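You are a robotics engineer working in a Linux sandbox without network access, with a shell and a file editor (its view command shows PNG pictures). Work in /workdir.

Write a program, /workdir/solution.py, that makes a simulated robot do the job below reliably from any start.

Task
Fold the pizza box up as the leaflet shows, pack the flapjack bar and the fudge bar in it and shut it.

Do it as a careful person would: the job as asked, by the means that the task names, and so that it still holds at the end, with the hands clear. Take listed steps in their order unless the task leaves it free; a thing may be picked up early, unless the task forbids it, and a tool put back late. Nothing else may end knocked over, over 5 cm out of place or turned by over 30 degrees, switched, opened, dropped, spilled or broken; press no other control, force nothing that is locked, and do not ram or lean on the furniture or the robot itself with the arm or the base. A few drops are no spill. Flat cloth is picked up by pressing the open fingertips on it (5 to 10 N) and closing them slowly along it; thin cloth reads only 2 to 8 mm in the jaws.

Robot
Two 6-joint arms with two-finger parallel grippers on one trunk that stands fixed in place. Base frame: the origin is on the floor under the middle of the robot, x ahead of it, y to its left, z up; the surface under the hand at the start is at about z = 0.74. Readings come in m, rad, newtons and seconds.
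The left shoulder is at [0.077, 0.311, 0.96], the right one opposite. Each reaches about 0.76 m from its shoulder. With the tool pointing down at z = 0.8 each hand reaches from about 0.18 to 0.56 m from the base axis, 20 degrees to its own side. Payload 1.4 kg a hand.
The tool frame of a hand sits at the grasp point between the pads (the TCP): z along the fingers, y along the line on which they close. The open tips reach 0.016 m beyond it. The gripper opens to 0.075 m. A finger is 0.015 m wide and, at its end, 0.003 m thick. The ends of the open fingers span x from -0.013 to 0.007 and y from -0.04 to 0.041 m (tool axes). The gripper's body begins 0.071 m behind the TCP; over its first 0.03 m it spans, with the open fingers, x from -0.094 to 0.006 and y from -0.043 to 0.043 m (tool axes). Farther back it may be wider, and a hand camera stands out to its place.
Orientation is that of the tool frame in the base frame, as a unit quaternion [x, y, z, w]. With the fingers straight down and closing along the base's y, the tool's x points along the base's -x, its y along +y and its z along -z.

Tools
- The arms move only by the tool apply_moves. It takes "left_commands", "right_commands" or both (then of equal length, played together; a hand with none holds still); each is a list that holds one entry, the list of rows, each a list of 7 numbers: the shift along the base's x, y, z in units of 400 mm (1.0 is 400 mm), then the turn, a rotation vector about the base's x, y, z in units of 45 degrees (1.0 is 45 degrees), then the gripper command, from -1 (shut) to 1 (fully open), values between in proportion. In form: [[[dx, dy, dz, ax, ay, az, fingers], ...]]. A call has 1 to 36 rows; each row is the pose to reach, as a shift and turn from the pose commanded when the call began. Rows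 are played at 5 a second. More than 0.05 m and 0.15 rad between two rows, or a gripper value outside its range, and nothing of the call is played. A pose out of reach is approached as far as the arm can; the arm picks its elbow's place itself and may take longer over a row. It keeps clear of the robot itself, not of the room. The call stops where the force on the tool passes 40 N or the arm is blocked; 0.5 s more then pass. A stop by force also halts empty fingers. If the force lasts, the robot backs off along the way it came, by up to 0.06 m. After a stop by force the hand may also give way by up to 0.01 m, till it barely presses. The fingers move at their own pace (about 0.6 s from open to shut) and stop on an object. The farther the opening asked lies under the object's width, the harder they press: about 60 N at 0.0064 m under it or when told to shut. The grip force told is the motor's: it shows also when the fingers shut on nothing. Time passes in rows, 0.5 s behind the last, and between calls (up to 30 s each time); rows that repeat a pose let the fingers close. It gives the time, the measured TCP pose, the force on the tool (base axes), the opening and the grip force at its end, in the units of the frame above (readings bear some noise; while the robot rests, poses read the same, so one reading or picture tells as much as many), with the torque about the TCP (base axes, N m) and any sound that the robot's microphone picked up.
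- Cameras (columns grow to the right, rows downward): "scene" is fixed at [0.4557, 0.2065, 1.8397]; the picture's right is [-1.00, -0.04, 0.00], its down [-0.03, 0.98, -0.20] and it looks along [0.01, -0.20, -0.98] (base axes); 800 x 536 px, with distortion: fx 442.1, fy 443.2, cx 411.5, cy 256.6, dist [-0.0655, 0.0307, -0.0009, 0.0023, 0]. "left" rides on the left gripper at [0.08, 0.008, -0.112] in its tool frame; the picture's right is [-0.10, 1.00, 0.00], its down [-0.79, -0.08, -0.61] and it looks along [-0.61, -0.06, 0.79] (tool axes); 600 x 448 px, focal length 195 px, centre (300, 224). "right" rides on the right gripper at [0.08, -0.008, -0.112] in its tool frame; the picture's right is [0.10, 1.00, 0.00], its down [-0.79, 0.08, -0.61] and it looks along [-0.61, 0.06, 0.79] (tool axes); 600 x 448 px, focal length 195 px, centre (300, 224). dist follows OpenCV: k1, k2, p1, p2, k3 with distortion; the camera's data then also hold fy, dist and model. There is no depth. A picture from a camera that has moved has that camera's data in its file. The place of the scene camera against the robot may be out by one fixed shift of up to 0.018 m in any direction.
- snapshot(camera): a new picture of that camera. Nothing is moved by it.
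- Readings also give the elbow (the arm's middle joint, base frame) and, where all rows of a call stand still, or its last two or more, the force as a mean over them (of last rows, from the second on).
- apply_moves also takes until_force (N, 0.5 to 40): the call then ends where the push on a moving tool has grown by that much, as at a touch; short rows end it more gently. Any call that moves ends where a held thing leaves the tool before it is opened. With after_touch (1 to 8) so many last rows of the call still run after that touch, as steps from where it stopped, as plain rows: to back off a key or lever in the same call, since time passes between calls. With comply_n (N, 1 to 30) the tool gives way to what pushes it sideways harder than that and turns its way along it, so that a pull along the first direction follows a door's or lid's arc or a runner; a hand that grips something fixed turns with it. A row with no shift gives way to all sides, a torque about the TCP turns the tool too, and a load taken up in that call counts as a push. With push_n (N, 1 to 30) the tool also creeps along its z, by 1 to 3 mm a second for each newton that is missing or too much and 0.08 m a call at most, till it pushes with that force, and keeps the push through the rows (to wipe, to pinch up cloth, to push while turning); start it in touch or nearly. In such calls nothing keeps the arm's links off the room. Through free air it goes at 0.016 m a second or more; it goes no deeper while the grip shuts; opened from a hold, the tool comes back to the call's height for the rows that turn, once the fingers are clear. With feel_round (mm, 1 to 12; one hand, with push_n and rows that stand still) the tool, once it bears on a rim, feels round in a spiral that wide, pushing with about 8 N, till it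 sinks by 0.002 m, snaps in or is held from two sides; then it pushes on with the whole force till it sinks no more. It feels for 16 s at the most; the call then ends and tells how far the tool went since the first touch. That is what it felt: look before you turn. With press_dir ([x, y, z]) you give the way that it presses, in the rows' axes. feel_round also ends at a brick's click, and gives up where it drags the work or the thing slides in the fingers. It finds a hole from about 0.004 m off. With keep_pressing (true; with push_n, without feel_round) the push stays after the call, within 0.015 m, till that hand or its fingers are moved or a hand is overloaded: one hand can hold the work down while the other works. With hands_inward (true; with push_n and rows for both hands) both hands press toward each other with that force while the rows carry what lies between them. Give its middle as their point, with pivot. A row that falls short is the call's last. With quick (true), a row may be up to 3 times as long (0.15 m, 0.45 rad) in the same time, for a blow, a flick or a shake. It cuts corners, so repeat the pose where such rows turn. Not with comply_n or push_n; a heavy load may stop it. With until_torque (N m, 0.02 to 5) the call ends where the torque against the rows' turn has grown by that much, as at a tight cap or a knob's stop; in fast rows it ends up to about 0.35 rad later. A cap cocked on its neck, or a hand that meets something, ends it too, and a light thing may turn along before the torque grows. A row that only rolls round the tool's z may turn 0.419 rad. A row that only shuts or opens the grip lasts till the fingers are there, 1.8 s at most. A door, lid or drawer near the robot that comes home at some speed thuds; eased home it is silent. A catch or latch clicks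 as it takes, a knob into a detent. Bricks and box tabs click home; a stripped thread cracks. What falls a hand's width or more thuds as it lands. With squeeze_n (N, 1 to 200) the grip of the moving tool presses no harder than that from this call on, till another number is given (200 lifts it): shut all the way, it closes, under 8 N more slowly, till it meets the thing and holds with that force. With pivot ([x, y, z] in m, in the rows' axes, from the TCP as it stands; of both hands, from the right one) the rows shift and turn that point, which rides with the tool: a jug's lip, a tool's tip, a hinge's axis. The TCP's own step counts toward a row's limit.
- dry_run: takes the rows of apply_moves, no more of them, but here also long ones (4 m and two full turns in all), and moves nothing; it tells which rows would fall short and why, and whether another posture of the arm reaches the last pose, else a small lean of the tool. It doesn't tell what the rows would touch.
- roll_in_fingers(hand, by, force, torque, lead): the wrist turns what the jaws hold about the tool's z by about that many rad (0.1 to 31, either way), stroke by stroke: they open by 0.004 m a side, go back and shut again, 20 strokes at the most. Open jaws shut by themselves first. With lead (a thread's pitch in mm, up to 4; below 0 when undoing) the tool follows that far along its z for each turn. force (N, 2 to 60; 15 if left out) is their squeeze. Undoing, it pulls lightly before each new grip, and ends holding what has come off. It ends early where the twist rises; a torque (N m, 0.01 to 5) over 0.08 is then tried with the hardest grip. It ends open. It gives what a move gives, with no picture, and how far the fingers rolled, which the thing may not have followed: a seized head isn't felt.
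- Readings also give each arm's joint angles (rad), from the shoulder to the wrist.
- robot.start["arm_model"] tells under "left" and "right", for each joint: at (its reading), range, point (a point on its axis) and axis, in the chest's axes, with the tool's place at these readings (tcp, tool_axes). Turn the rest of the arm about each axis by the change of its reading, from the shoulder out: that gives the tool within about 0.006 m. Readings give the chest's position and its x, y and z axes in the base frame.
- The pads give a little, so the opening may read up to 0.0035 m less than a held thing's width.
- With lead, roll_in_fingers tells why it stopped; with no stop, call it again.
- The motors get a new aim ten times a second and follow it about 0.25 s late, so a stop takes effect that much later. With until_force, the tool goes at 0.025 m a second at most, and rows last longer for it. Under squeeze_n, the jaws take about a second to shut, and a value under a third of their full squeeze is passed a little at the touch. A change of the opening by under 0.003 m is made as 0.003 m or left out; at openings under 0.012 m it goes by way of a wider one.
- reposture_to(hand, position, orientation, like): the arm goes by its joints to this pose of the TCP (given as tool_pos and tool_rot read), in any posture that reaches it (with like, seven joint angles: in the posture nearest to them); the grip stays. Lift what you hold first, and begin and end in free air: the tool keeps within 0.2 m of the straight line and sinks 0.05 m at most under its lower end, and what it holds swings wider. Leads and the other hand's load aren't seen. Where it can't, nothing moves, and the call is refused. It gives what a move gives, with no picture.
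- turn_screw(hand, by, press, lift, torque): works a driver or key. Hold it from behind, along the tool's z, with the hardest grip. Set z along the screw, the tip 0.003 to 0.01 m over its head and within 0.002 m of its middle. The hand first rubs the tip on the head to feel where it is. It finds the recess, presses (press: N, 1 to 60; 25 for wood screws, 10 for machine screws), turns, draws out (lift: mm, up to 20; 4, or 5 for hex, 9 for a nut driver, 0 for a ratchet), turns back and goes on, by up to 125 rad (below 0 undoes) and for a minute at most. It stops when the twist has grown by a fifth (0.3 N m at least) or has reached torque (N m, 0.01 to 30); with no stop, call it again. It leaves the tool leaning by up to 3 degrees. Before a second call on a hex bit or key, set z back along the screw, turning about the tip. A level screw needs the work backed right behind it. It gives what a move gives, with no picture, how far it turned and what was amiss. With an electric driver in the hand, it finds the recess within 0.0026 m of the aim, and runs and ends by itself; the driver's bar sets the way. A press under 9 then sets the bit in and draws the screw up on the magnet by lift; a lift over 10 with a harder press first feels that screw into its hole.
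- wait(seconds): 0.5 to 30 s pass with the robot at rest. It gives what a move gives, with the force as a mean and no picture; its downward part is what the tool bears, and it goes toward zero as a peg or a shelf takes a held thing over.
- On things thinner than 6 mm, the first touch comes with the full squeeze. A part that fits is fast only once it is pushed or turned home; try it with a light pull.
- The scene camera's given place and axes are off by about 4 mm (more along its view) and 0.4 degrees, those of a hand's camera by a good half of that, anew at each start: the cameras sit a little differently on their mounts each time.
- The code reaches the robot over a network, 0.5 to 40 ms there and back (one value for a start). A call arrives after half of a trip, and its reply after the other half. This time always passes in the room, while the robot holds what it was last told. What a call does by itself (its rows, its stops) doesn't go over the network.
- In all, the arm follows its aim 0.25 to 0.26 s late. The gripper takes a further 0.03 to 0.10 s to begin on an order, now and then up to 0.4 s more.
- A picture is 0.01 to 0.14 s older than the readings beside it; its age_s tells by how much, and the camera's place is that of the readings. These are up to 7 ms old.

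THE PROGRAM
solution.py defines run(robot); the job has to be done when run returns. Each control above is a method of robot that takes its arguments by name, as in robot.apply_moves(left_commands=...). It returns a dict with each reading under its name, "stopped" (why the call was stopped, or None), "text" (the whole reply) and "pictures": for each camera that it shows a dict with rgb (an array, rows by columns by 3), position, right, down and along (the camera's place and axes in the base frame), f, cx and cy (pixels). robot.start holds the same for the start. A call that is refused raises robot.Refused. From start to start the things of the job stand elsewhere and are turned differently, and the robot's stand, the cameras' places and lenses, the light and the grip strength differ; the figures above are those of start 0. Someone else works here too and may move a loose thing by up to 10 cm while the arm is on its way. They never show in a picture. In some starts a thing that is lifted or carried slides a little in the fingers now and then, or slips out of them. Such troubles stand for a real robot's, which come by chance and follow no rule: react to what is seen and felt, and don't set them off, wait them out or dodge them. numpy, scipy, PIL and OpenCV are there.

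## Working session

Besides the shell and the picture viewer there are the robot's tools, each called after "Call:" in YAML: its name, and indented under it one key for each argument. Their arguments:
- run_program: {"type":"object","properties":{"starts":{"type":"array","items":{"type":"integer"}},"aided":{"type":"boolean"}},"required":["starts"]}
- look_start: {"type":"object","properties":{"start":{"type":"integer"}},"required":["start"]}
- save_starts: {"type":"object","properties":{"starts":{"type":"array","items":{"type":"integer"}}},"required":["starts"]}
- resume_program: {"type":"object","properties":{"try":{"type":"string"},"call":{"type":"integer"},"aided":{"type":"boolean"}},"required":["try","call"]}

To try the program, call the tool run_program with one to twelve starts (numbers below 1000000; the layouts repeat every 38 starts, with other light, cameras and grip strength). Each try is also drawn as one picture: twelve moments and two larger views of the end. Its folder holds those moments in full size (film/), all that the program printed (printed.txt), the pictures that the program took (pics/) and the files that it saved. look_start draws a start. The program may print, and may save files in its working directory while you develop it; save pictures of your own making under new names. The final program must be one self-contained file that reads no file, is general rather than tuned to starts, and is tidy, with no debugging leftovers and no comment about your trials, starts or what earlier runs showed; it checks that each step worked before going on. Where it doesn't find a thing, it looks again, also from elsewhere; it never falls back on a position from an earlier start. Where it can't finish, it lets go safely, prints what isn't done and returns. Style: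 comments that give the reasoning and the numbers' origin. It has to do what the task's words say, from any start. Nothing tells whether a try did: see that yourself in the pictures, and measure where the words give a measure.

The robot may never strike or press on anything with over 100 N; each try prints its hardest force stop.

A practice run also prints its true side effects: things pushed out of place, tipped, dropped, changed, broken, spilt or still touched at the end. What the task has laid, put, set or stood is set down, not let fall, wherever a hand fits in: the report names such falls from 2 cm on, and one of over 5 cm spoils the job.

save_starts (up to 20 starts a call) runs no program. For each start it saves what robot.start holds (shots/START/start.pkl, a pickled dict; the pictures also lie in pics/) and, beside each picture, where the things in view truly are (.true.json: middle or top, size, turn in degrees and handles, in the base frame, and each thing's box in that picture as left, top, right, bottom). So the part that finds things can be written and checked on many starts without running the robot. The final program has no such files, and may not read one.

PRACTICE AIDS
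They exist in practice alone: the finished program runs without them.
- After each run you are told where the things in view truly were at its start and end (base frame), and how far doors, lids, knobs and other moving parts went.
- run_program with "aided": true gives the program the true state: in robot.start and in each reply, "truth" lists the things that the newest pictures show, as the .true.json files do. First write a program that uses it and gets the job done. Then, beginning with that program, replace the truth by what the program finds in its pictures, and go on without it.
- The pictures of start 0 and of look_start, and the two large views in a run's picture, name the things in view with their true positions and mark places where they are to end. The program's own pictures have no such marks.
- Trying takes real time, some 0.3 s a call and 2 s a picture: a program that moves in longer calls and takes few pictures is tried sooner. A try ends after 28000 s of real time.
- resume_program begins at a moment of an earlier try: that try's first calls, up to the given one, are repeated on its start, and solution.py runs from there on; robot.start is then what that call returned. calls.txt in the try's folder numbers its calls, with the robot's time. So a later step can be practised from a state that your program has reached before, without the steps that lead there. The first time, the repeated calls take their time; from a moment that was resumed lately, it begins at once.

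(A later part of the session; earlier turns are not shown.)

View /workdir/runs/107_start116/film.png

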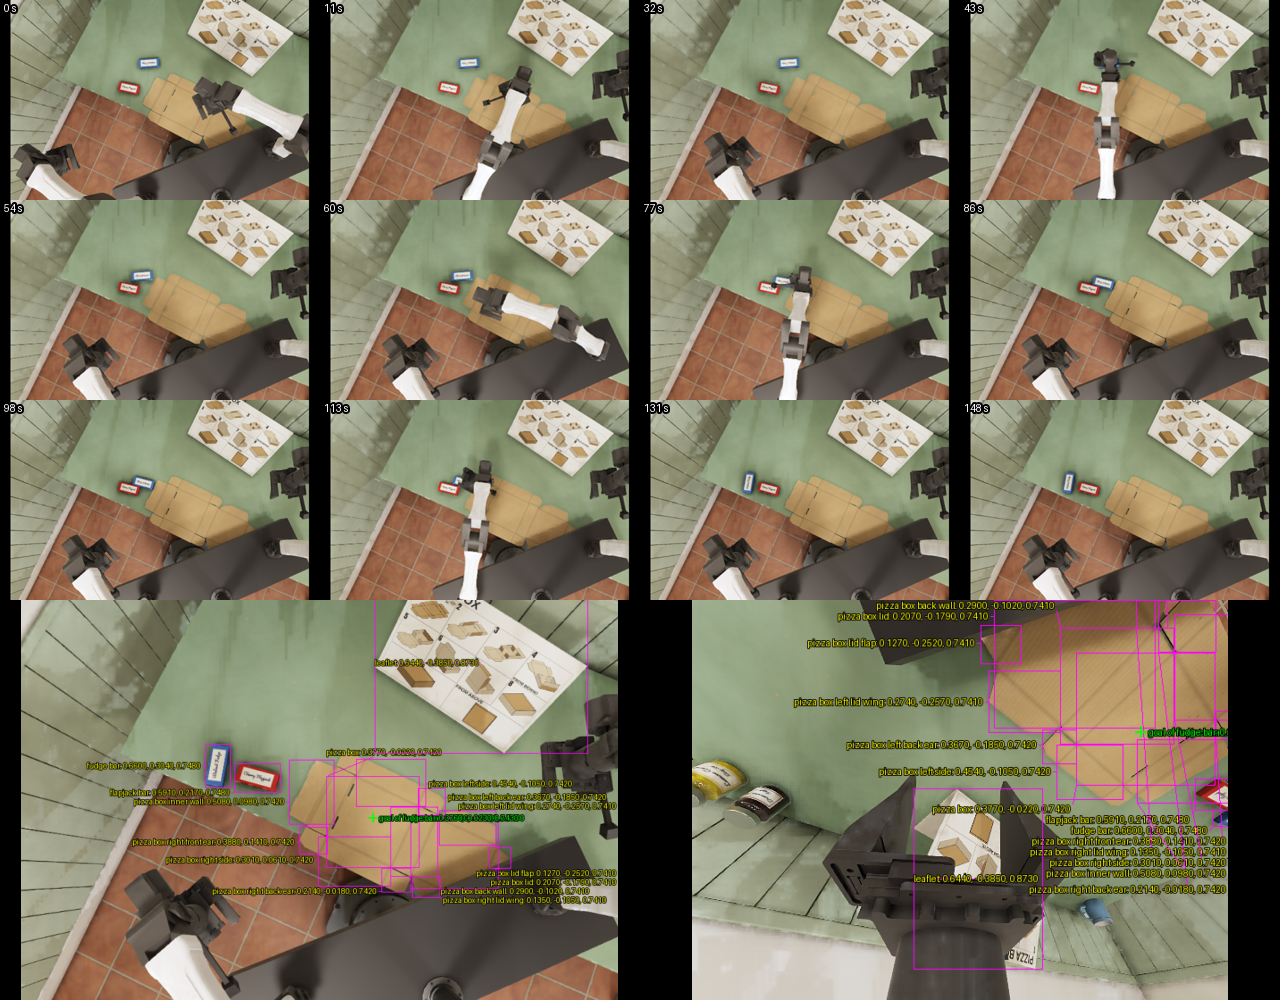

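View /workdir/runs/107_start112/film.png

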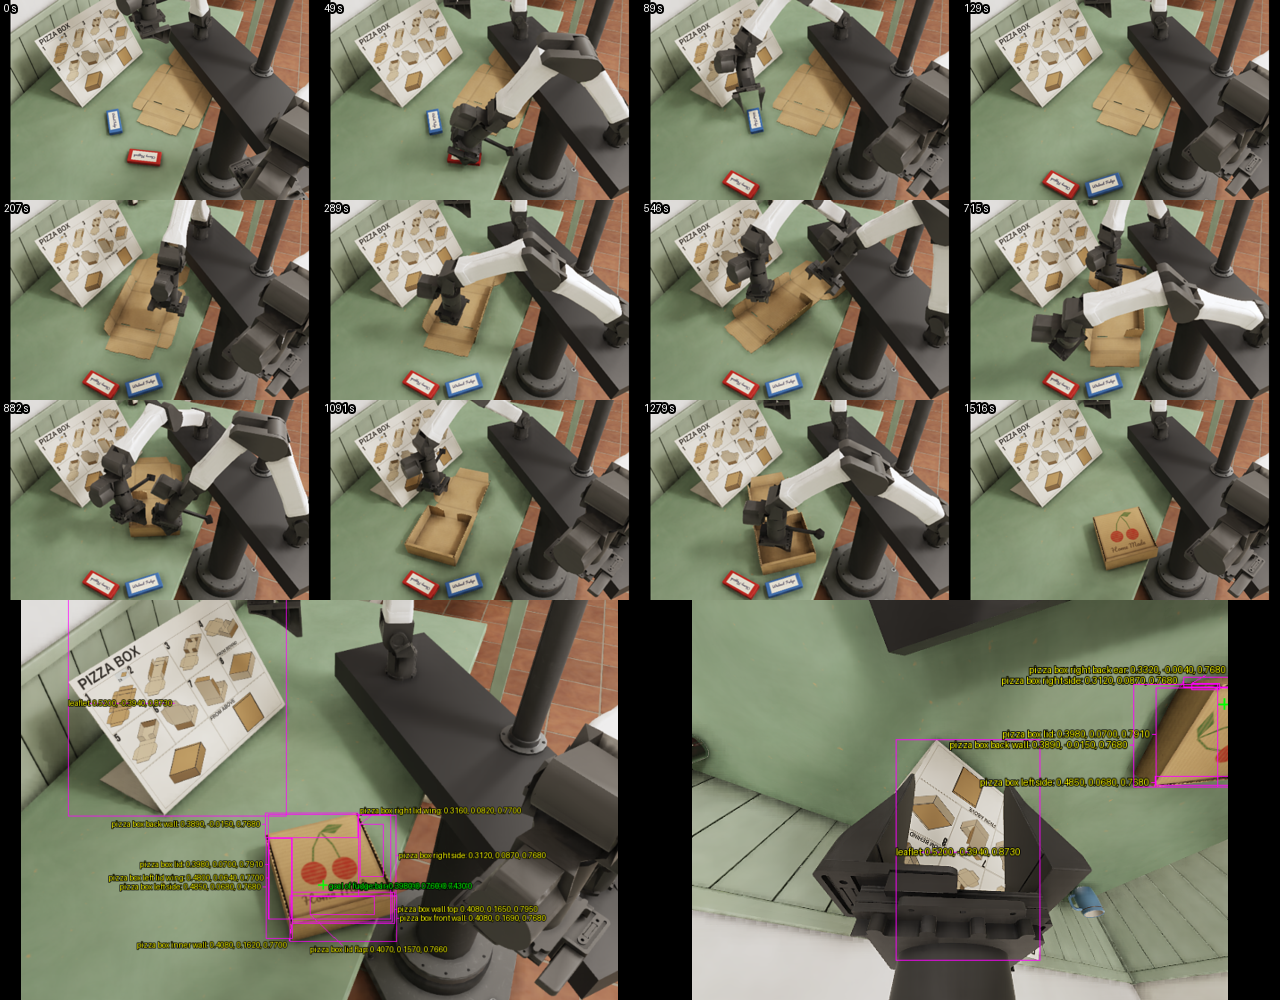

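View /workdir/runs/107_start113/film.png

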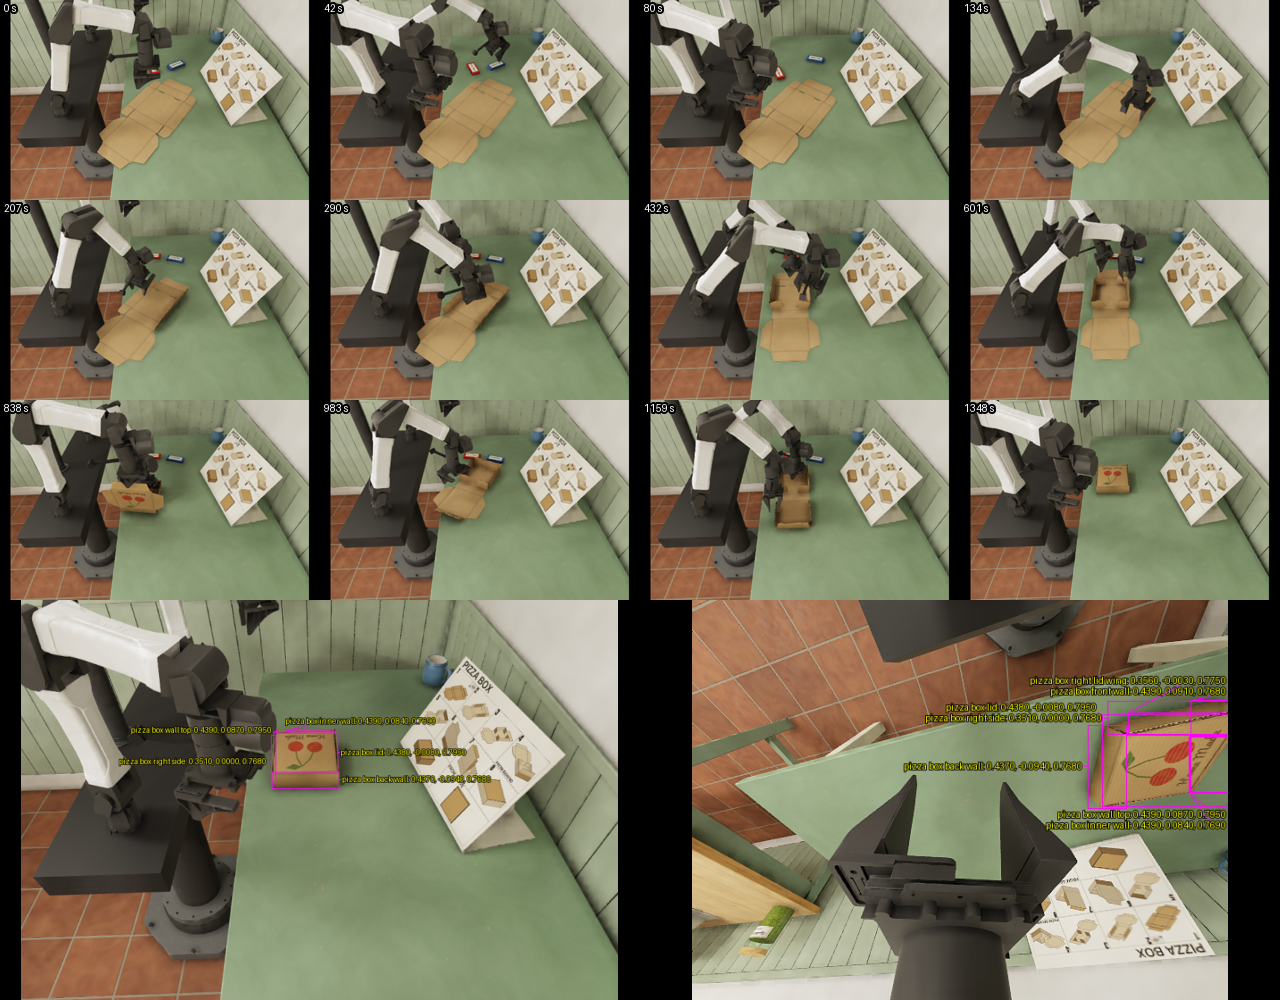

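```bash
cd /workdir; cat src/i_bars.py; cat src/g_place.py
```

```text
# ---------------------------------------------------------------- the bars
BALANCED=8
LYING=('base','lid','back')
def bar_pose(place,floor,h,sign,along,pitch,slant,w,up=0):
    """The jaws across a bar that lies at (x, y, heading), the lower fingertip 3 mm above what it lies on."""
    a=heading(place[2]); y=cross(Z,a)*sign; R=rot(a,slant)@rot(y,pitch)@np.array([cross(y,-Z),y,-Z]).T
    low=(SHUT[:,:3]@R[2]+SHUT[:,4]*BAR[1]/2*R[2,1]-SHUT[:,3]).min(); at=np.array([-2.,0,9])
    return Pt([*(place[:2]+a[:2]*along),floor+3-low+at@R[2]+up],R,w,at)
def in_box(st,place):
    """A place in the room as seen in the box's frame."""
    return np.array([*((np.array([*place[:2],0])-st.c)@st.R)[:2],place[2]-place_of(st)[2]])
def in_room(st,spot): return np.array([*(st.c+st.R@[*spot[:2],0])[:2],spot[2]+place_of(st)[2]])
def bar_rim(place,wider=0):
    """Points round a bar's outline at the table's height."""
    corners=np.array(rectangle(BAR[0],BAR[1]+2*wider)[0]); P=np.linspace(corners,np.roll(corners,1,0),5).reshape(-1,2)
    return np.c_[P,0*P[:,0]]@rot(Z,place[2]).T+[*place[:2],TABLE]
def bar_points(place):
    """Points 12 mm apart through the middle of a bar that lies on the table."""
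    P=np.array([(u,v,BAR[2]/2) for u in np.linspace(-48,48,9) for v in(-18,-6,6,18)])
    return P@rot(Z,place[2]).T+[*place[:2],TABLE]
def to_walls(spot):
    """The least distance from a bar in the box to a wall; the rolled front takes 10 mm off the floor."""
    P=bar_rim(spot); return min(82-P[:,0].max(),87+P[:,0].min(),85-abs(P[:,1]).max())
def free_slots(b):
    """Places for a bar, side by side with the other one, with 12 mm between them for a finger. 34 mm off the middle leaves as much room to the wall."""
    def free(spot): return all(beyond(bar_rim(spot,12),block([*p[:2],TABLE],p[2],BAR/2)).min()>0 for p in b.packed.values())
    slots=([(*arc(off,a)-[2,0],a+90) for off in(34,39,44)] for a in(0,90,180,270))
    return [spot for row in slots for spot in list(filter(free,row))[:1]]
def plan_bar(b,st,name,slot,draws=100):
    """The best grasp for taking a bar to this place in the box: (worth, clearance, hand, turn of the bar, grasp)."""
    card=Card(st); lies=np.array(b.room.bars[name],float); floor=TABLE+THICK
    def clearance(h,flip,*how):
        goal=in_room(st,slot)+[0,0,flip]; m=np.inf
        for pt,touch in((bar_pose(lies,TABLE,h,*how,OPEN),LYING),(bar_pose(goal,floor,h,*how,60),('base',)),(bar_pose(goal,floor,h,*how,60,up=75),()),(bar_pose(lies,TABLE,h,*how,OPEN,up=40),()),(bar_pose(lies,TABLE,h,*how,54),LYING)):
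            m=min(m,b.spare(h,pt,card,touch,bar=name))
            if m<-15: break
        return m
    def score(h,flip,*how): return min(clearance(h,flip,*how),8)-0.04*abs(how[2])-0.3*abs(how[3])-0.15*abs(how[1])
    value,how=max((search(score,[h],[0,180],[1,-1],(-BALANCED,BALANCED),(-60,60),(-12,12),draws=draws) for h in HANDS),key=lambda f:f[0])
    return value,clearance(*how),*how
def note_bar(b,name,place):
    """Book a bar as packed if it lies well inside the box and leaves room for the other one."""
    spot=in_box(b.est.box(),place); b.room.bars.pop(name,None); b.packed[name]=spot
    if not b.locked or to_walls(spot)<5 or len(b.packed)<2 and not free_slots(b): del b.packed[name]; b.room.bars[name]=place
def seek_bar(b,name):
    """Look for a bar with the scene camera, then with a hand's camera where it was last."""
    for g in HANDS: make_way(b,g)
    def views():
        yield from scene_views(b)
        for place in filter(np.any,[b.room.bars.get(name,0),place_of(b.est.box())]):
            h=min(HANDS,key=lambda h:abs(shoulder(h)[1]-place[1])); go_to_view(b,h,np.array([*place[:2],TABLE])); yield b.look(h); make_way(b,h)
    for vw in views():
        score,*place=find_bar(vw,name); log('seek',name,'%.2f'%score,I(place),tbar(name))
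        if score>0.42: return note_bar(b,name,place)
    raise Stuck('the %s bar was not found'%name)
def draw_poses(place,h,along,bearing,far,low,*lean):
    """Shut fingers 5 mm behind a bar's far side, their tips `low` above the table, and the same after a pull of `far` mm. `along` counts toward the shoulder."""
    p=np.array([*place[:2],TABLE]); a,n=(v*np.sign(v@(p-shoulder(h))) for v in(heading(place[2]),heading(place[2]+90))); R=leaning(h,p,*lean)
    L=(SHUT[:,:3]-TIP)@R.T; r=SHUT[:,3]; z=low-(L[:,2]-r).min(); behind=(r-L@n)[z+L[:,2]-r<BAR[2]].max()+BAR[1]/2+5
    return [Pt(p-a*along+n*behind+Z*z-rot(Z,bearing)@n*d,R,0) for d in(0,far)]
def plan_draw(b,st,name,draws=100):
    """A bar pulled a little toward its near end swings into line with the arm, which suits the grasp."""
    card=Card(st); lies=np.array(b.room.bars[name],float); rim=(rim_points(st)@st.R.T+st.c)*[1,1,0]+Z*TABLE; middle=np.array([*lies[:2],TABLE])
    def score(h,along,bearing,far,low,*lean):
        start,end=draw_poses(lies,h,along,bearing,far,low,*lean); m=min(b.spare(h,pt,card,(),bar=name) for pt in(start,end,start.but(Z*30)))
        if m>-15: m=min(m,*(b.spare(h,start.but((end.tcp-start.tcp)*t),card,(),bar=name) for t in(0.25,0.5,0.75)))
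        if m<-15: return m
        P=middle+np.outer([0.25,0.5,0.75],end.tcp-start.tcp); free=min(cdist(P,rim).min(),beyond(P,b.room.solids(name)).min(),b.room.on_table(P).min())-62
        return min(m,6)+0.3*min(free,0)-0.08*np.linalg.norm((P[-1]-shoulder(h))[:2])-0.2*abs(along-7)-0.06*abs(bearing)-0.5*low+48
    return max((search(score,[h],(-10,35),(-30,30),(60,140),(0,8),(15,62),(-35,35),(-112,112),draws=3*draws) for h in HANDS),key=lambda f:f[0])
def draw_bar(b,name):
    """Hook a bar that is too far off for any grasp, and pull it nearer."""
    value,(h,*how)=plan_draw(b,b.est.box(),name); log('draw %.0f'%value,h,I(how))
    if value<-14: raise Stuck('the %s bar is out of reach'%name)
    make_way(b,OTHER[h]); let_go(b,h)
    b.travel(h,draw_poses(b.room.bars[name],h,*how)[0].but(Z*45))
    if sight_bar(b,h,name): b.room.bars[name]+=drag(b,h,*draw_poses(b.room.bars[name],h,*how),1.5,24)*[0.7,0.7,0]; b.outcomes=({},); seek_bar(b,name)
def sight_bar(b,h,name):
    """Measure the bar's place from the hand above it; a faint match will do where the bar was expected. False if it has been moved, so that the plan no longer holds.
    A view flatter than 20 degrees tells nothing of the distance."""
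    vw=b.look(h); score,*place=find_bar(vw,name); lies=np.array(b.room.bars[name],float); log('bar %.2f'%score,I(place),I(lies),tbar(name))
    change=way(lies,place); change[2]=(change[2]+90)%180-90; sight=unit([*lies[:2],TABLE]-vw.p); ahead=unit(sight*[1,1,0])
    vague=ahead*(change@ahead)*ramp(sight[2],-0.75,-0.35); off=np.linalg.norm((change-0.7*vague)*[1,1,2])
    if score<(0.2 if off<25 else 0.42) or off>30 and sight[2]>-0.6: seek_bar(b,name); return False
    b.room.bars[name]=lies+change-vague
    return off<30
def carry_bar(b,name,h,how,goal,floor,lift):
    """Take a bar across its width with a light grip, lift it this high and set it down at goal(). If the way is barred, it is put back."""
    make_way(b,OTHER[h]); let_go(b,h); lies=np.array(b.room.bars[name],float); boxed=floor>TABLE
    def pick(w,**k): return bar_pose(lies,TABLE,h,*how,w,**k)
    def put(w,**k): return bar_pose(goal(),floor,h,*how,w,**k)
    def held(): return abs(b.width(h)-BAR[1])<7
    def carry(*pts,step=14): return b.go(h,*(pt.but(grip=30) for pt in pts),step=step) and held()
    b.travel(h,pick(OPEN,up=50))
    if not sight_bar(b,h,name): return
    lies=b.room.bars[name]
    lower=-Z*min(2*b.tries['miss the '+name],4); shift=follow(b,h,[pick(OPEN,up=25)],step=14); shift=follow(b,h,[pick(OPEN).but(lower)],shift*0.8,step=10,most=14); rep(b,h,'down')
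    shift=follow(b,h,[pick(60).but(lower)],shift*0.8,step=5,most=14); grasp=pick(48).but(lower+shift*0.8,grip=30)
    b.go(h,grasp.but(w=54),step=5)
    for squeeze in(5,7,8):
        b.go(h,*[grasp]*6,squeeze_n=squeeze); rep(b,h,'grip')
        if b.last[h+'_finger_force']>5.5 or not held(): break
    del b.room.bars[name]; b.tries['miss the '+name]+=not held()
    b.cargo[h]=(bar_points(lies)-pick(48).tcp)@pick(48).R; trail=[pick(48,up=lift)]
    with suppress(Stuck):
        lack,pts=b.route(h,put(48,up=95 if boxed else lift),trail[0]) if lift>1 else (0,[put(48,up=lift)]); log('lack %.0f'%lack)
        lifted=lack>-8 and held() and carry(*trail); trail+=pts if lifted else []
        if lifted and carry(*pts,step=22):
            if boxed: observe(b,h)
            carry(*(put(48,up=z) for z in((75,12) if boxed else (min(lift,12),))),*[put(48,up=-3)]*2,step=10); rep(b,h,'set')
    if held() and b.here(h).point(b.aim[h].at)[2]>TABLE+30:
        nearest=int(np.argmin([np.linalg.norm(pt.tcp-b.aim[h].tcp) for pt in trail]))
        b.outcomes=({},); carry(*trail[nearest::-1],*[pick(48,up=-3)]*2); rep(b,h,'back')
    b.cargo={}; b.go(h,*[b.aim[h].but(w=np.clip(b.width(h)+11,60,OPEN))]*2,step=12,squeeze_n=200,again=1,carry_on=True)
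    b.go(h,b.aim[h].but(Z*max(TABLE+(95 if boxed else 65)-b.aim[h].point()[2],0)),step=12,again=1,carry_on=True); b.room.bars[name]=lies
    vw=b.look(h); b.est.see(vw); score,*place=find_bar(b.est.view(h,vw.pic,vw.tool),name); log('bar %.2f'%score,I(way(goal(),place)),tbar(name))
    if score>0.42 and (boxed or unit([*place[:2],TABLE]-vw.p)[2]<-0.6): note_bar(b,name,place)
    else: seek_bar(b,name)
def bar_reach(b,name,place,h,how,card,*ups):
    """The clearance of a grasp at these heights, and with the jaws nearly shut on the bar, so that no wall gets between them."""
    return min(b.spare(h,bar_pose(place,TABLE,h,*how,w,up),card,LYING,bar=name) for w,up in[(OPEN,up) for up in ups]+[(54,0)]*(len(ups)>1))
def grasps(b,name,card,end):
    """The best grasp of a bar where it lies, no further than `end` off its middle, for each hand and either way round: (clearance, hand, grasp)."""
    lies=np.array(b.room.bars[name],float)
    for h in HANDS:
        for sign in(1,-1):
            def score(*how): return min(bar_reach(b,name,lies,h,how,card,0,40),7)-0.3*abs(how[3])-2*abs(how[1])/end
            how=search(score,[sign],(-end,end),(-62,62),(-10,10),draws=120)[1]; yield bar_reach(b,name,lies,h,how,card,0,40),h,how
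def plan_move(b,name,worth,height,later):
    """The place on the table that `worth` likes best, with 25 mm beside the bar for the fingers and within reach when the card stands as in `later`: (least clearance, hand, place, grasp).
    A bar that only slides may be taken near its end."""
    card=Card(b.est.box()); lies=np.array(b.room.bars[name],float); others=b.room.solids(name); found=[(-np.inf,-np.inf,None,None,None)]
    def free(P): return min(beyond(P,others).min(),card.gaps(P).min())
    def clearance(h,goal,how):
        m=min(free(bar_rim(goal,18))-11,b.room.on_table(bar_rim(goal)).min()-20)
        if not height: m=min(m,*(free(bar_rim(lies+(goal-lies)*t)) for t in(0.25,0.5,0.75)))
        for place,state,ups in((goal,later,(0,40)),(lies,card,(0,40)),((lies+goal)/2,card,(height,))):
            if m>-15: m=min(m,bar_reach(b,name,place,h,how,state,*ups))
        return m
    for room,h,(sign,along,pitch,slant) in grasps(b,name,card,BALANCED if height else 44):
        def move(far,az,turned,pitch): return np.array([*(shoulder(h)+far*heading(az))[:2],lies[2]+turned]),(sign,along,pitch,slant)
        def score(*x): goal,how=move(*x); return min(clearance(h,goal,how),7)+worth(h,goal)-0.02*abs(how[2])-0.01*np.linalg.norm(goal-lies)
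        if room<-4: continue
        value,x=search(score,(380,690),(-35,20) if h=='left' else (-20,35),(-90,90),(pitch-4,pitch+4) if room<12 else (max(pitch-45,-60),min(pitch+45,60)),draws=600); goal,how=move(*x)
        found.append((value-0.3*abs(slant),clearance(h,goal,how),h,goal,how))
    return max(found,key=lambda f:f[0])[1:]
def in_the_way(place):
    """How far a bar reaches into the two circles that the tray and the lid sweep at the places that suit the arms best."""
    return max(0,*(r-np.linalg.norm(bar_rim(place)[:,:2]-c,axis=1).min() for c,r in(((440,-30),250),((330,-300),220))))
def clear_bar(b,name):
    """While the blank is flat, see that a bar lies out of the way of the folding, and where a hand can take it past the folded box. It is set on a bare part of the table."""
    for g in HANDS: make_way(b,g)
    lies=b.room.bars[name]; own=block([*lies[:2],TABLE],lies[2],BAR/2+20); later=Card(State([440,-20,TABLE],rot(Z,88),{**ROLLED,'back':22,'flap':60,**dict.fromkeys(EARS+WINGS,90)})); reach=max(room for room,_,_ in grasps(b,name,later,BALANCED))
    if reach>2 and in_the_way(lies)<35: return b.cleared.add(name)
    vw=b.look('scene'); bare=colours(vw)['table']
    def worth(h,place):
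        P=np.r_[bar_rim(place,25),bar_rim(place,-10)]; share=np.maximum(lookup(vw,bare,P),beyond(P,own)[:,0]<=0).mean()
        return 30*min(share-0.9,0)-0.15*in_the_way(place)-0.06*max(np.linalg.norm((shoulder(h)-[*place[:2],0])[:2])-600,0)
    room,h,goal,how=plan_move(b,name,worth,30,later); log('clear %.0f'%room,h,I(lies),'%.0f/%.0f'%(in_the_way(lies),reach),*(h and (I(goal),'%.0f'%in_the_way(goal),I(how)) or()))
    if room>-1 and worth(h,goal)+min(room,3)>min(reach,3)-0.15*in_the_way(lies)+2: carry_bar(b,name,h,how,lambda:goal,TABLE,30)
    elif not(reach<-1 and room<=-1 and fetch_bar(b,name)): b.cleared.add(name)
def fetch_bar(b,name):
    """Bring a bar that is too far off for a grasp at its middle nearer to a shoulder, and into line with the arm. False if it is as well placed as can be."""
    def worth(h,place):
        arm=np.array([*place[:2],960])-shoulder(h); return -0.08*max(np.linalg.norm(arm),540)-4*abs(heading(place[2]+90)@unit(arm))
    card=Card(b.est.box()); room,h,goal,how=plan_move(b,name,worth,0,card); log('tow %.0f'%room,*(h and (h,I(goal),I(how)) or()))
    if room>-2 and worth(h,goal)>worth(h,b.room.bars[name])+2: carry_bar(b,name,h,how,lambda:goal,TABLE,1)
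    elif max(reach for reach,_,_ in grasps(b,name,card,BALANCED))<0: draw_bar(b,name)
    else: return False
    return True
def pack_bar(b,name):
    """Put a bar into the box, at a place that leaves a good one for the other bar."""
    st=b.est.box(); plans=[]
    for slot in free_slots(b):
        value,*plan=plan_bar(b,st,name,slot); opposite=(-4-slot[0],-slot[1],slot[2])
        later=min([plan_bar(b,st,n,opposite,60)[0] for n in b.room.bars if n!=name],default=0); plans.append((value+0.7*max(min(later,3),-10),slot,*plan))
    _,slot,room,h,flip,*how=max(plans,key=lambda f:f[0]); log('pack',I([p[0] for p in plans]),I(slot),'%.0f'%room,h,I(how))
    hemmed=Card(st).gaps(bar_rim(b.room.bars[name])+Z*BAR[2]).min()<50 and (room<2 or b.tries['miss the '+name]>1)
    if hemmed and find_room(b,Step('pack the '+name,lambda b,st,draws:plan_bar(b,st,name,slot,draws),None,2,FOR_LID),min(room,0)-4): return
    if room<0 and b.tries['pack the '+name]<6 and fetch_bar(b,name): return
    if room<-8: raise Stuck('no hand can take the %s bar to the box'%name)
    carry_bar(b,name,h,how,lambda:in_room(b.est.box(),slot)+[0,0,flip],TABLE+THICK,45)
# ---------------------------------------------------------------- moving the box about
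SIDES=('side+','side-')
def wall_pose(st,name,h,sign,along,pitch,slant,w=30,up=0):
    """The jaws astride a standing wall, 17 mm down from its top."""
    a=st.ang[name]; return Jaws(st,name,h,sign,along,pitch).pose(0,arc(36,a)+[0,up],a-90+slant,w)
def handles(st): return [n for n in SIDES if st.ang[n]>50]
def plan_shift(b,st,goal,draws=100):
    """The best grip on a side wall for the way to the goal, or for as much of it as one grip can do."""
    here=place_of(st); best=(-np.inf,)
    for part in(1,0.7,0.45,0.25):
        states=[st,placed(st,here+way(here,goal)*part)]; cards=[Card(s) for s in states]
        def score(name,*how):
            keys=[(wall_pose(s,name,*how,up=up),c,(name,)) for up in(0,45) for s,c in zip(states,cards)]
            return rate(b,how[0],keys)-0.05*abs(how[3])-0.25*abs(how[4])-0.03*abs(how[2])
        value,how=search(score,handles(st),list(HANDS),[1,-1],(-55,55),(-45,45),(-15,20),draws=2*draws)
        best=max(best,(min(value,3)+part,how,part),key=lambda f:f[0])
        if value>3: break
    return best
def drag(b,h,start,end,press,above=14):
    """Come down from `above`, and slide the fingertips along with this press. Returns how far they went."""
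    shift=follow(b,h,[start.but(Z*above)],step=14); push=(0.55*unit(end.point()-start.point())-Z)*press
    down=start.but(shift*0.7,f=-Z*press); b.go(h,down,down,step=6); before=b.here(h).point(start.at); rep(b,h,'on')
    last=end.but(shift*0.7,f=push); b.go(h,down.but(f=push),last,last,step=12); behind=(end.point()-b.here(h).point(end.at))*[1,1,0]
    if 8<np.linalg.norm(behind)<35: b.go(h,*[last.but(behind)]*2,step=8)
    moved=b.here(h).point(start.at)-before; rep(b,h,'dragged')
    b.go(h,b.here(h).but(Z*5,w=0),b.here(h).but(Z*60,w=0),step=14); return moved
def plan_slide(b,st,goal,draws=100):
    """The flat blank is slid by the middle of its area, 65 mm behind the middle of the floor, so that it hardly turns."""
    there=placed(st,[*goal[:2],place_of(st)[2]]); cards=[Card(st),Card(there)]
    def score(h,u,v,*lean):
        keys=[(hold_pose(s,h,u,v,0,*lean,up=up),c,('base','back')) for up in(0,50) for s,c in zip((st,there),cards)]
        return rate(b,h,keys)-0.05*np.hypot(*lean[:2])-0.01*abs(lean[2])-0.1*np.hypot(u+65,v)
    return *search(score,list(HANDS),(-120,0),(-50,50),(-20,45),(-30,30),(-100,100),draws=2*draws),there
def slide_blank(b,goal):
    value,(h,u,v,*lean),there=plan_slide(b,b.est.box(),goal); log('slide',I(place_of(b.est.box())),'->',I(goal),'%.0f'%value,h,I([u,v,*lean]))
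    if value<-8: raise Stuck('no hand can slide the blank')
    make_way(b,OTHER[h]); b.travel(h,hold_pose(b.est.box(),h,u,v,0,*lean,up=60)); st=observe(b,h)
    b.outcomes=({},); moved=drag(b,h,*(hold_pose(s,h,u,v,0,*lean) for s in(st,there)),9)
    b.est.locate(place_of(st)+moved*[1,1,0],12); review(b,h)
def shift_box(b,goal):
    """Slide the box to the goal by a side wall."""
    if not handles(b.est.box()): return slide_blank(b,goal)
    for _ in range(4):
        st=b.est.box()
        if np.linalg.norm(way(place_of(st),goal)*[1,1,3])<20: return
        value,how,part=plan_shift(b,st,goal); h=how[1]; log('shift',I(place_of(st)),'->',I(goal),fmt((value,how)),how[0],part)
        if value<-8: raise Stuck('no hand can take the box by a wall')
        make_way(b,OTHER[h]); let_go(b,h); b.travel(h,wall_pose(st,*how,w=45,up=45))
        st=observe(b,h); here=place_of(st); change=way(here,goal)*part; grasp=wall_pose(st,*how); shut=grasp.but(w=0)
        b.go(h,wall_pose(st,*how,w=45,up=45),grasp,step=14,free=True); b.play({h:between(grasp,shut,4)+[shut]*3},squeeze_n=12); rep(b,h,'grasp')
        states=[placed(st,here+change*t) for t in np.linspace(0,1,int(np.linalg.norm(change*[1,1,4])/14)+2)]
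        b.outcomes=({},); arrived=b.play({h:[wall_pose(s,*how,w=0,up=4) for s in states]+[wall_pose(states[-1],*how,w=0)]*2}); rep(b,h,'there')
        end=states[-1] if arrived else min(states,key=lambda s:np.linalg.norm(wall_pose(s,*how).tcp-b.here(h).tcp))
        b.go(h,wall_pose(end,*how,w=30),wall_pose(end,*how,w=45,up=45),step=12,squeeze_n=200,again=1,carry_on=True)
        b.est.locate(place_of(end),7); review(b,h)
def rim_points(st):
    """Points along all edges of the card, in the box's own frame."""
    F=frames(st.ang); return np.array([F[NAMES[int(i)]][1]+F[NAMES[int(i)]][0][:,:2]@(u,v) for i,u,v,_,_ in SAMP[::4]])
def elbow_room(b,points,place):
    """How far (mm) the card at this place keeps from the chest, the leaflet and each bar, and from hanging too far over the table's edge."""
    P=points@rot(Z,place[2]).T+[*place[:2],TABLE]; solid=beyond(P,b.room.solids()).min(0); edge=b.room.on_table(P)
    return np.r_[solid-[10,20,10,10][:len(solid)],edge.min()+65,edge[points[:,0]>-95].min()+25]
def to_leaflet(b,st): return elbow_room(b,rim_points(st),place_of(st))[1]+20
def find_place(b,st,step,now):
    """A place to which the box can be slid and where the step has more room than `now`. The likeliest places are tried first."""
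    here=place_of(st); points=rim_points(st); tight=np.minimum(elbow_room(b,points,here)-3,0); best=(now+4,None); tried=[]
    places=PLACES if handles(st) else PLACES[PLACES[:,2]==60]*[1,1,0]+here*Z
    for place in places[np.argsort(step.unease(places)+(0.01 if handles(st) else 0.1)*np.linalg.norm((places-here)*[1,1,2],axis=1))]:
        if any(np.linalg.norm((place-p)*[1,1,2.5])<38 for p in tried+[here]) or elbow_room(b,points,place).min()<0: continue
        if any((elbow_room(b,points,here+way(here,place)*t)<tight).any() for t in(0.5,0.25,0.75,0.12,0.37,0.62,0.87)): continue
        tried.append(place); best=max(best,(step.plan(b,placed(st,place),70)[0],place),key=lambda f:f[0])
        if best[0]>=step.good+3*(len(tried)<5) and best[1] is not None or len(tried)>=16: break
    log('  places',len(tried),'best %.0f'%best[0])
    return best[1]
PLACES=np.stack(np.meshgrid(np.arange(320,581,15.),np.arange(-230,101,15.),np.arange(15,126,7.5)),-1).reshape(-1,3)
def unease(u,middle,spread):
    """Ranks places by how far the box's point `u` along its length, and its heading, are from the middle of a region where the planners find most room."""
    def rank(places):
        a=np.radians(places[:,2]); return (((places+u*np.c_[np.cos(a),np.sin(a),0*a]-middle)/spread)**2).sum(1)
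    return rank
FOR_TRAY,FOR_BACK,FOR_WINGS,FOR_LID=unease(0,(415,-70,75),(45,110,40)),unease(-340,(355,-280,78),(45,70,18)),unease(-240,(365,-150,55),(40,70,28)),unease(0,(430,-50,90),(80,120,15))
```

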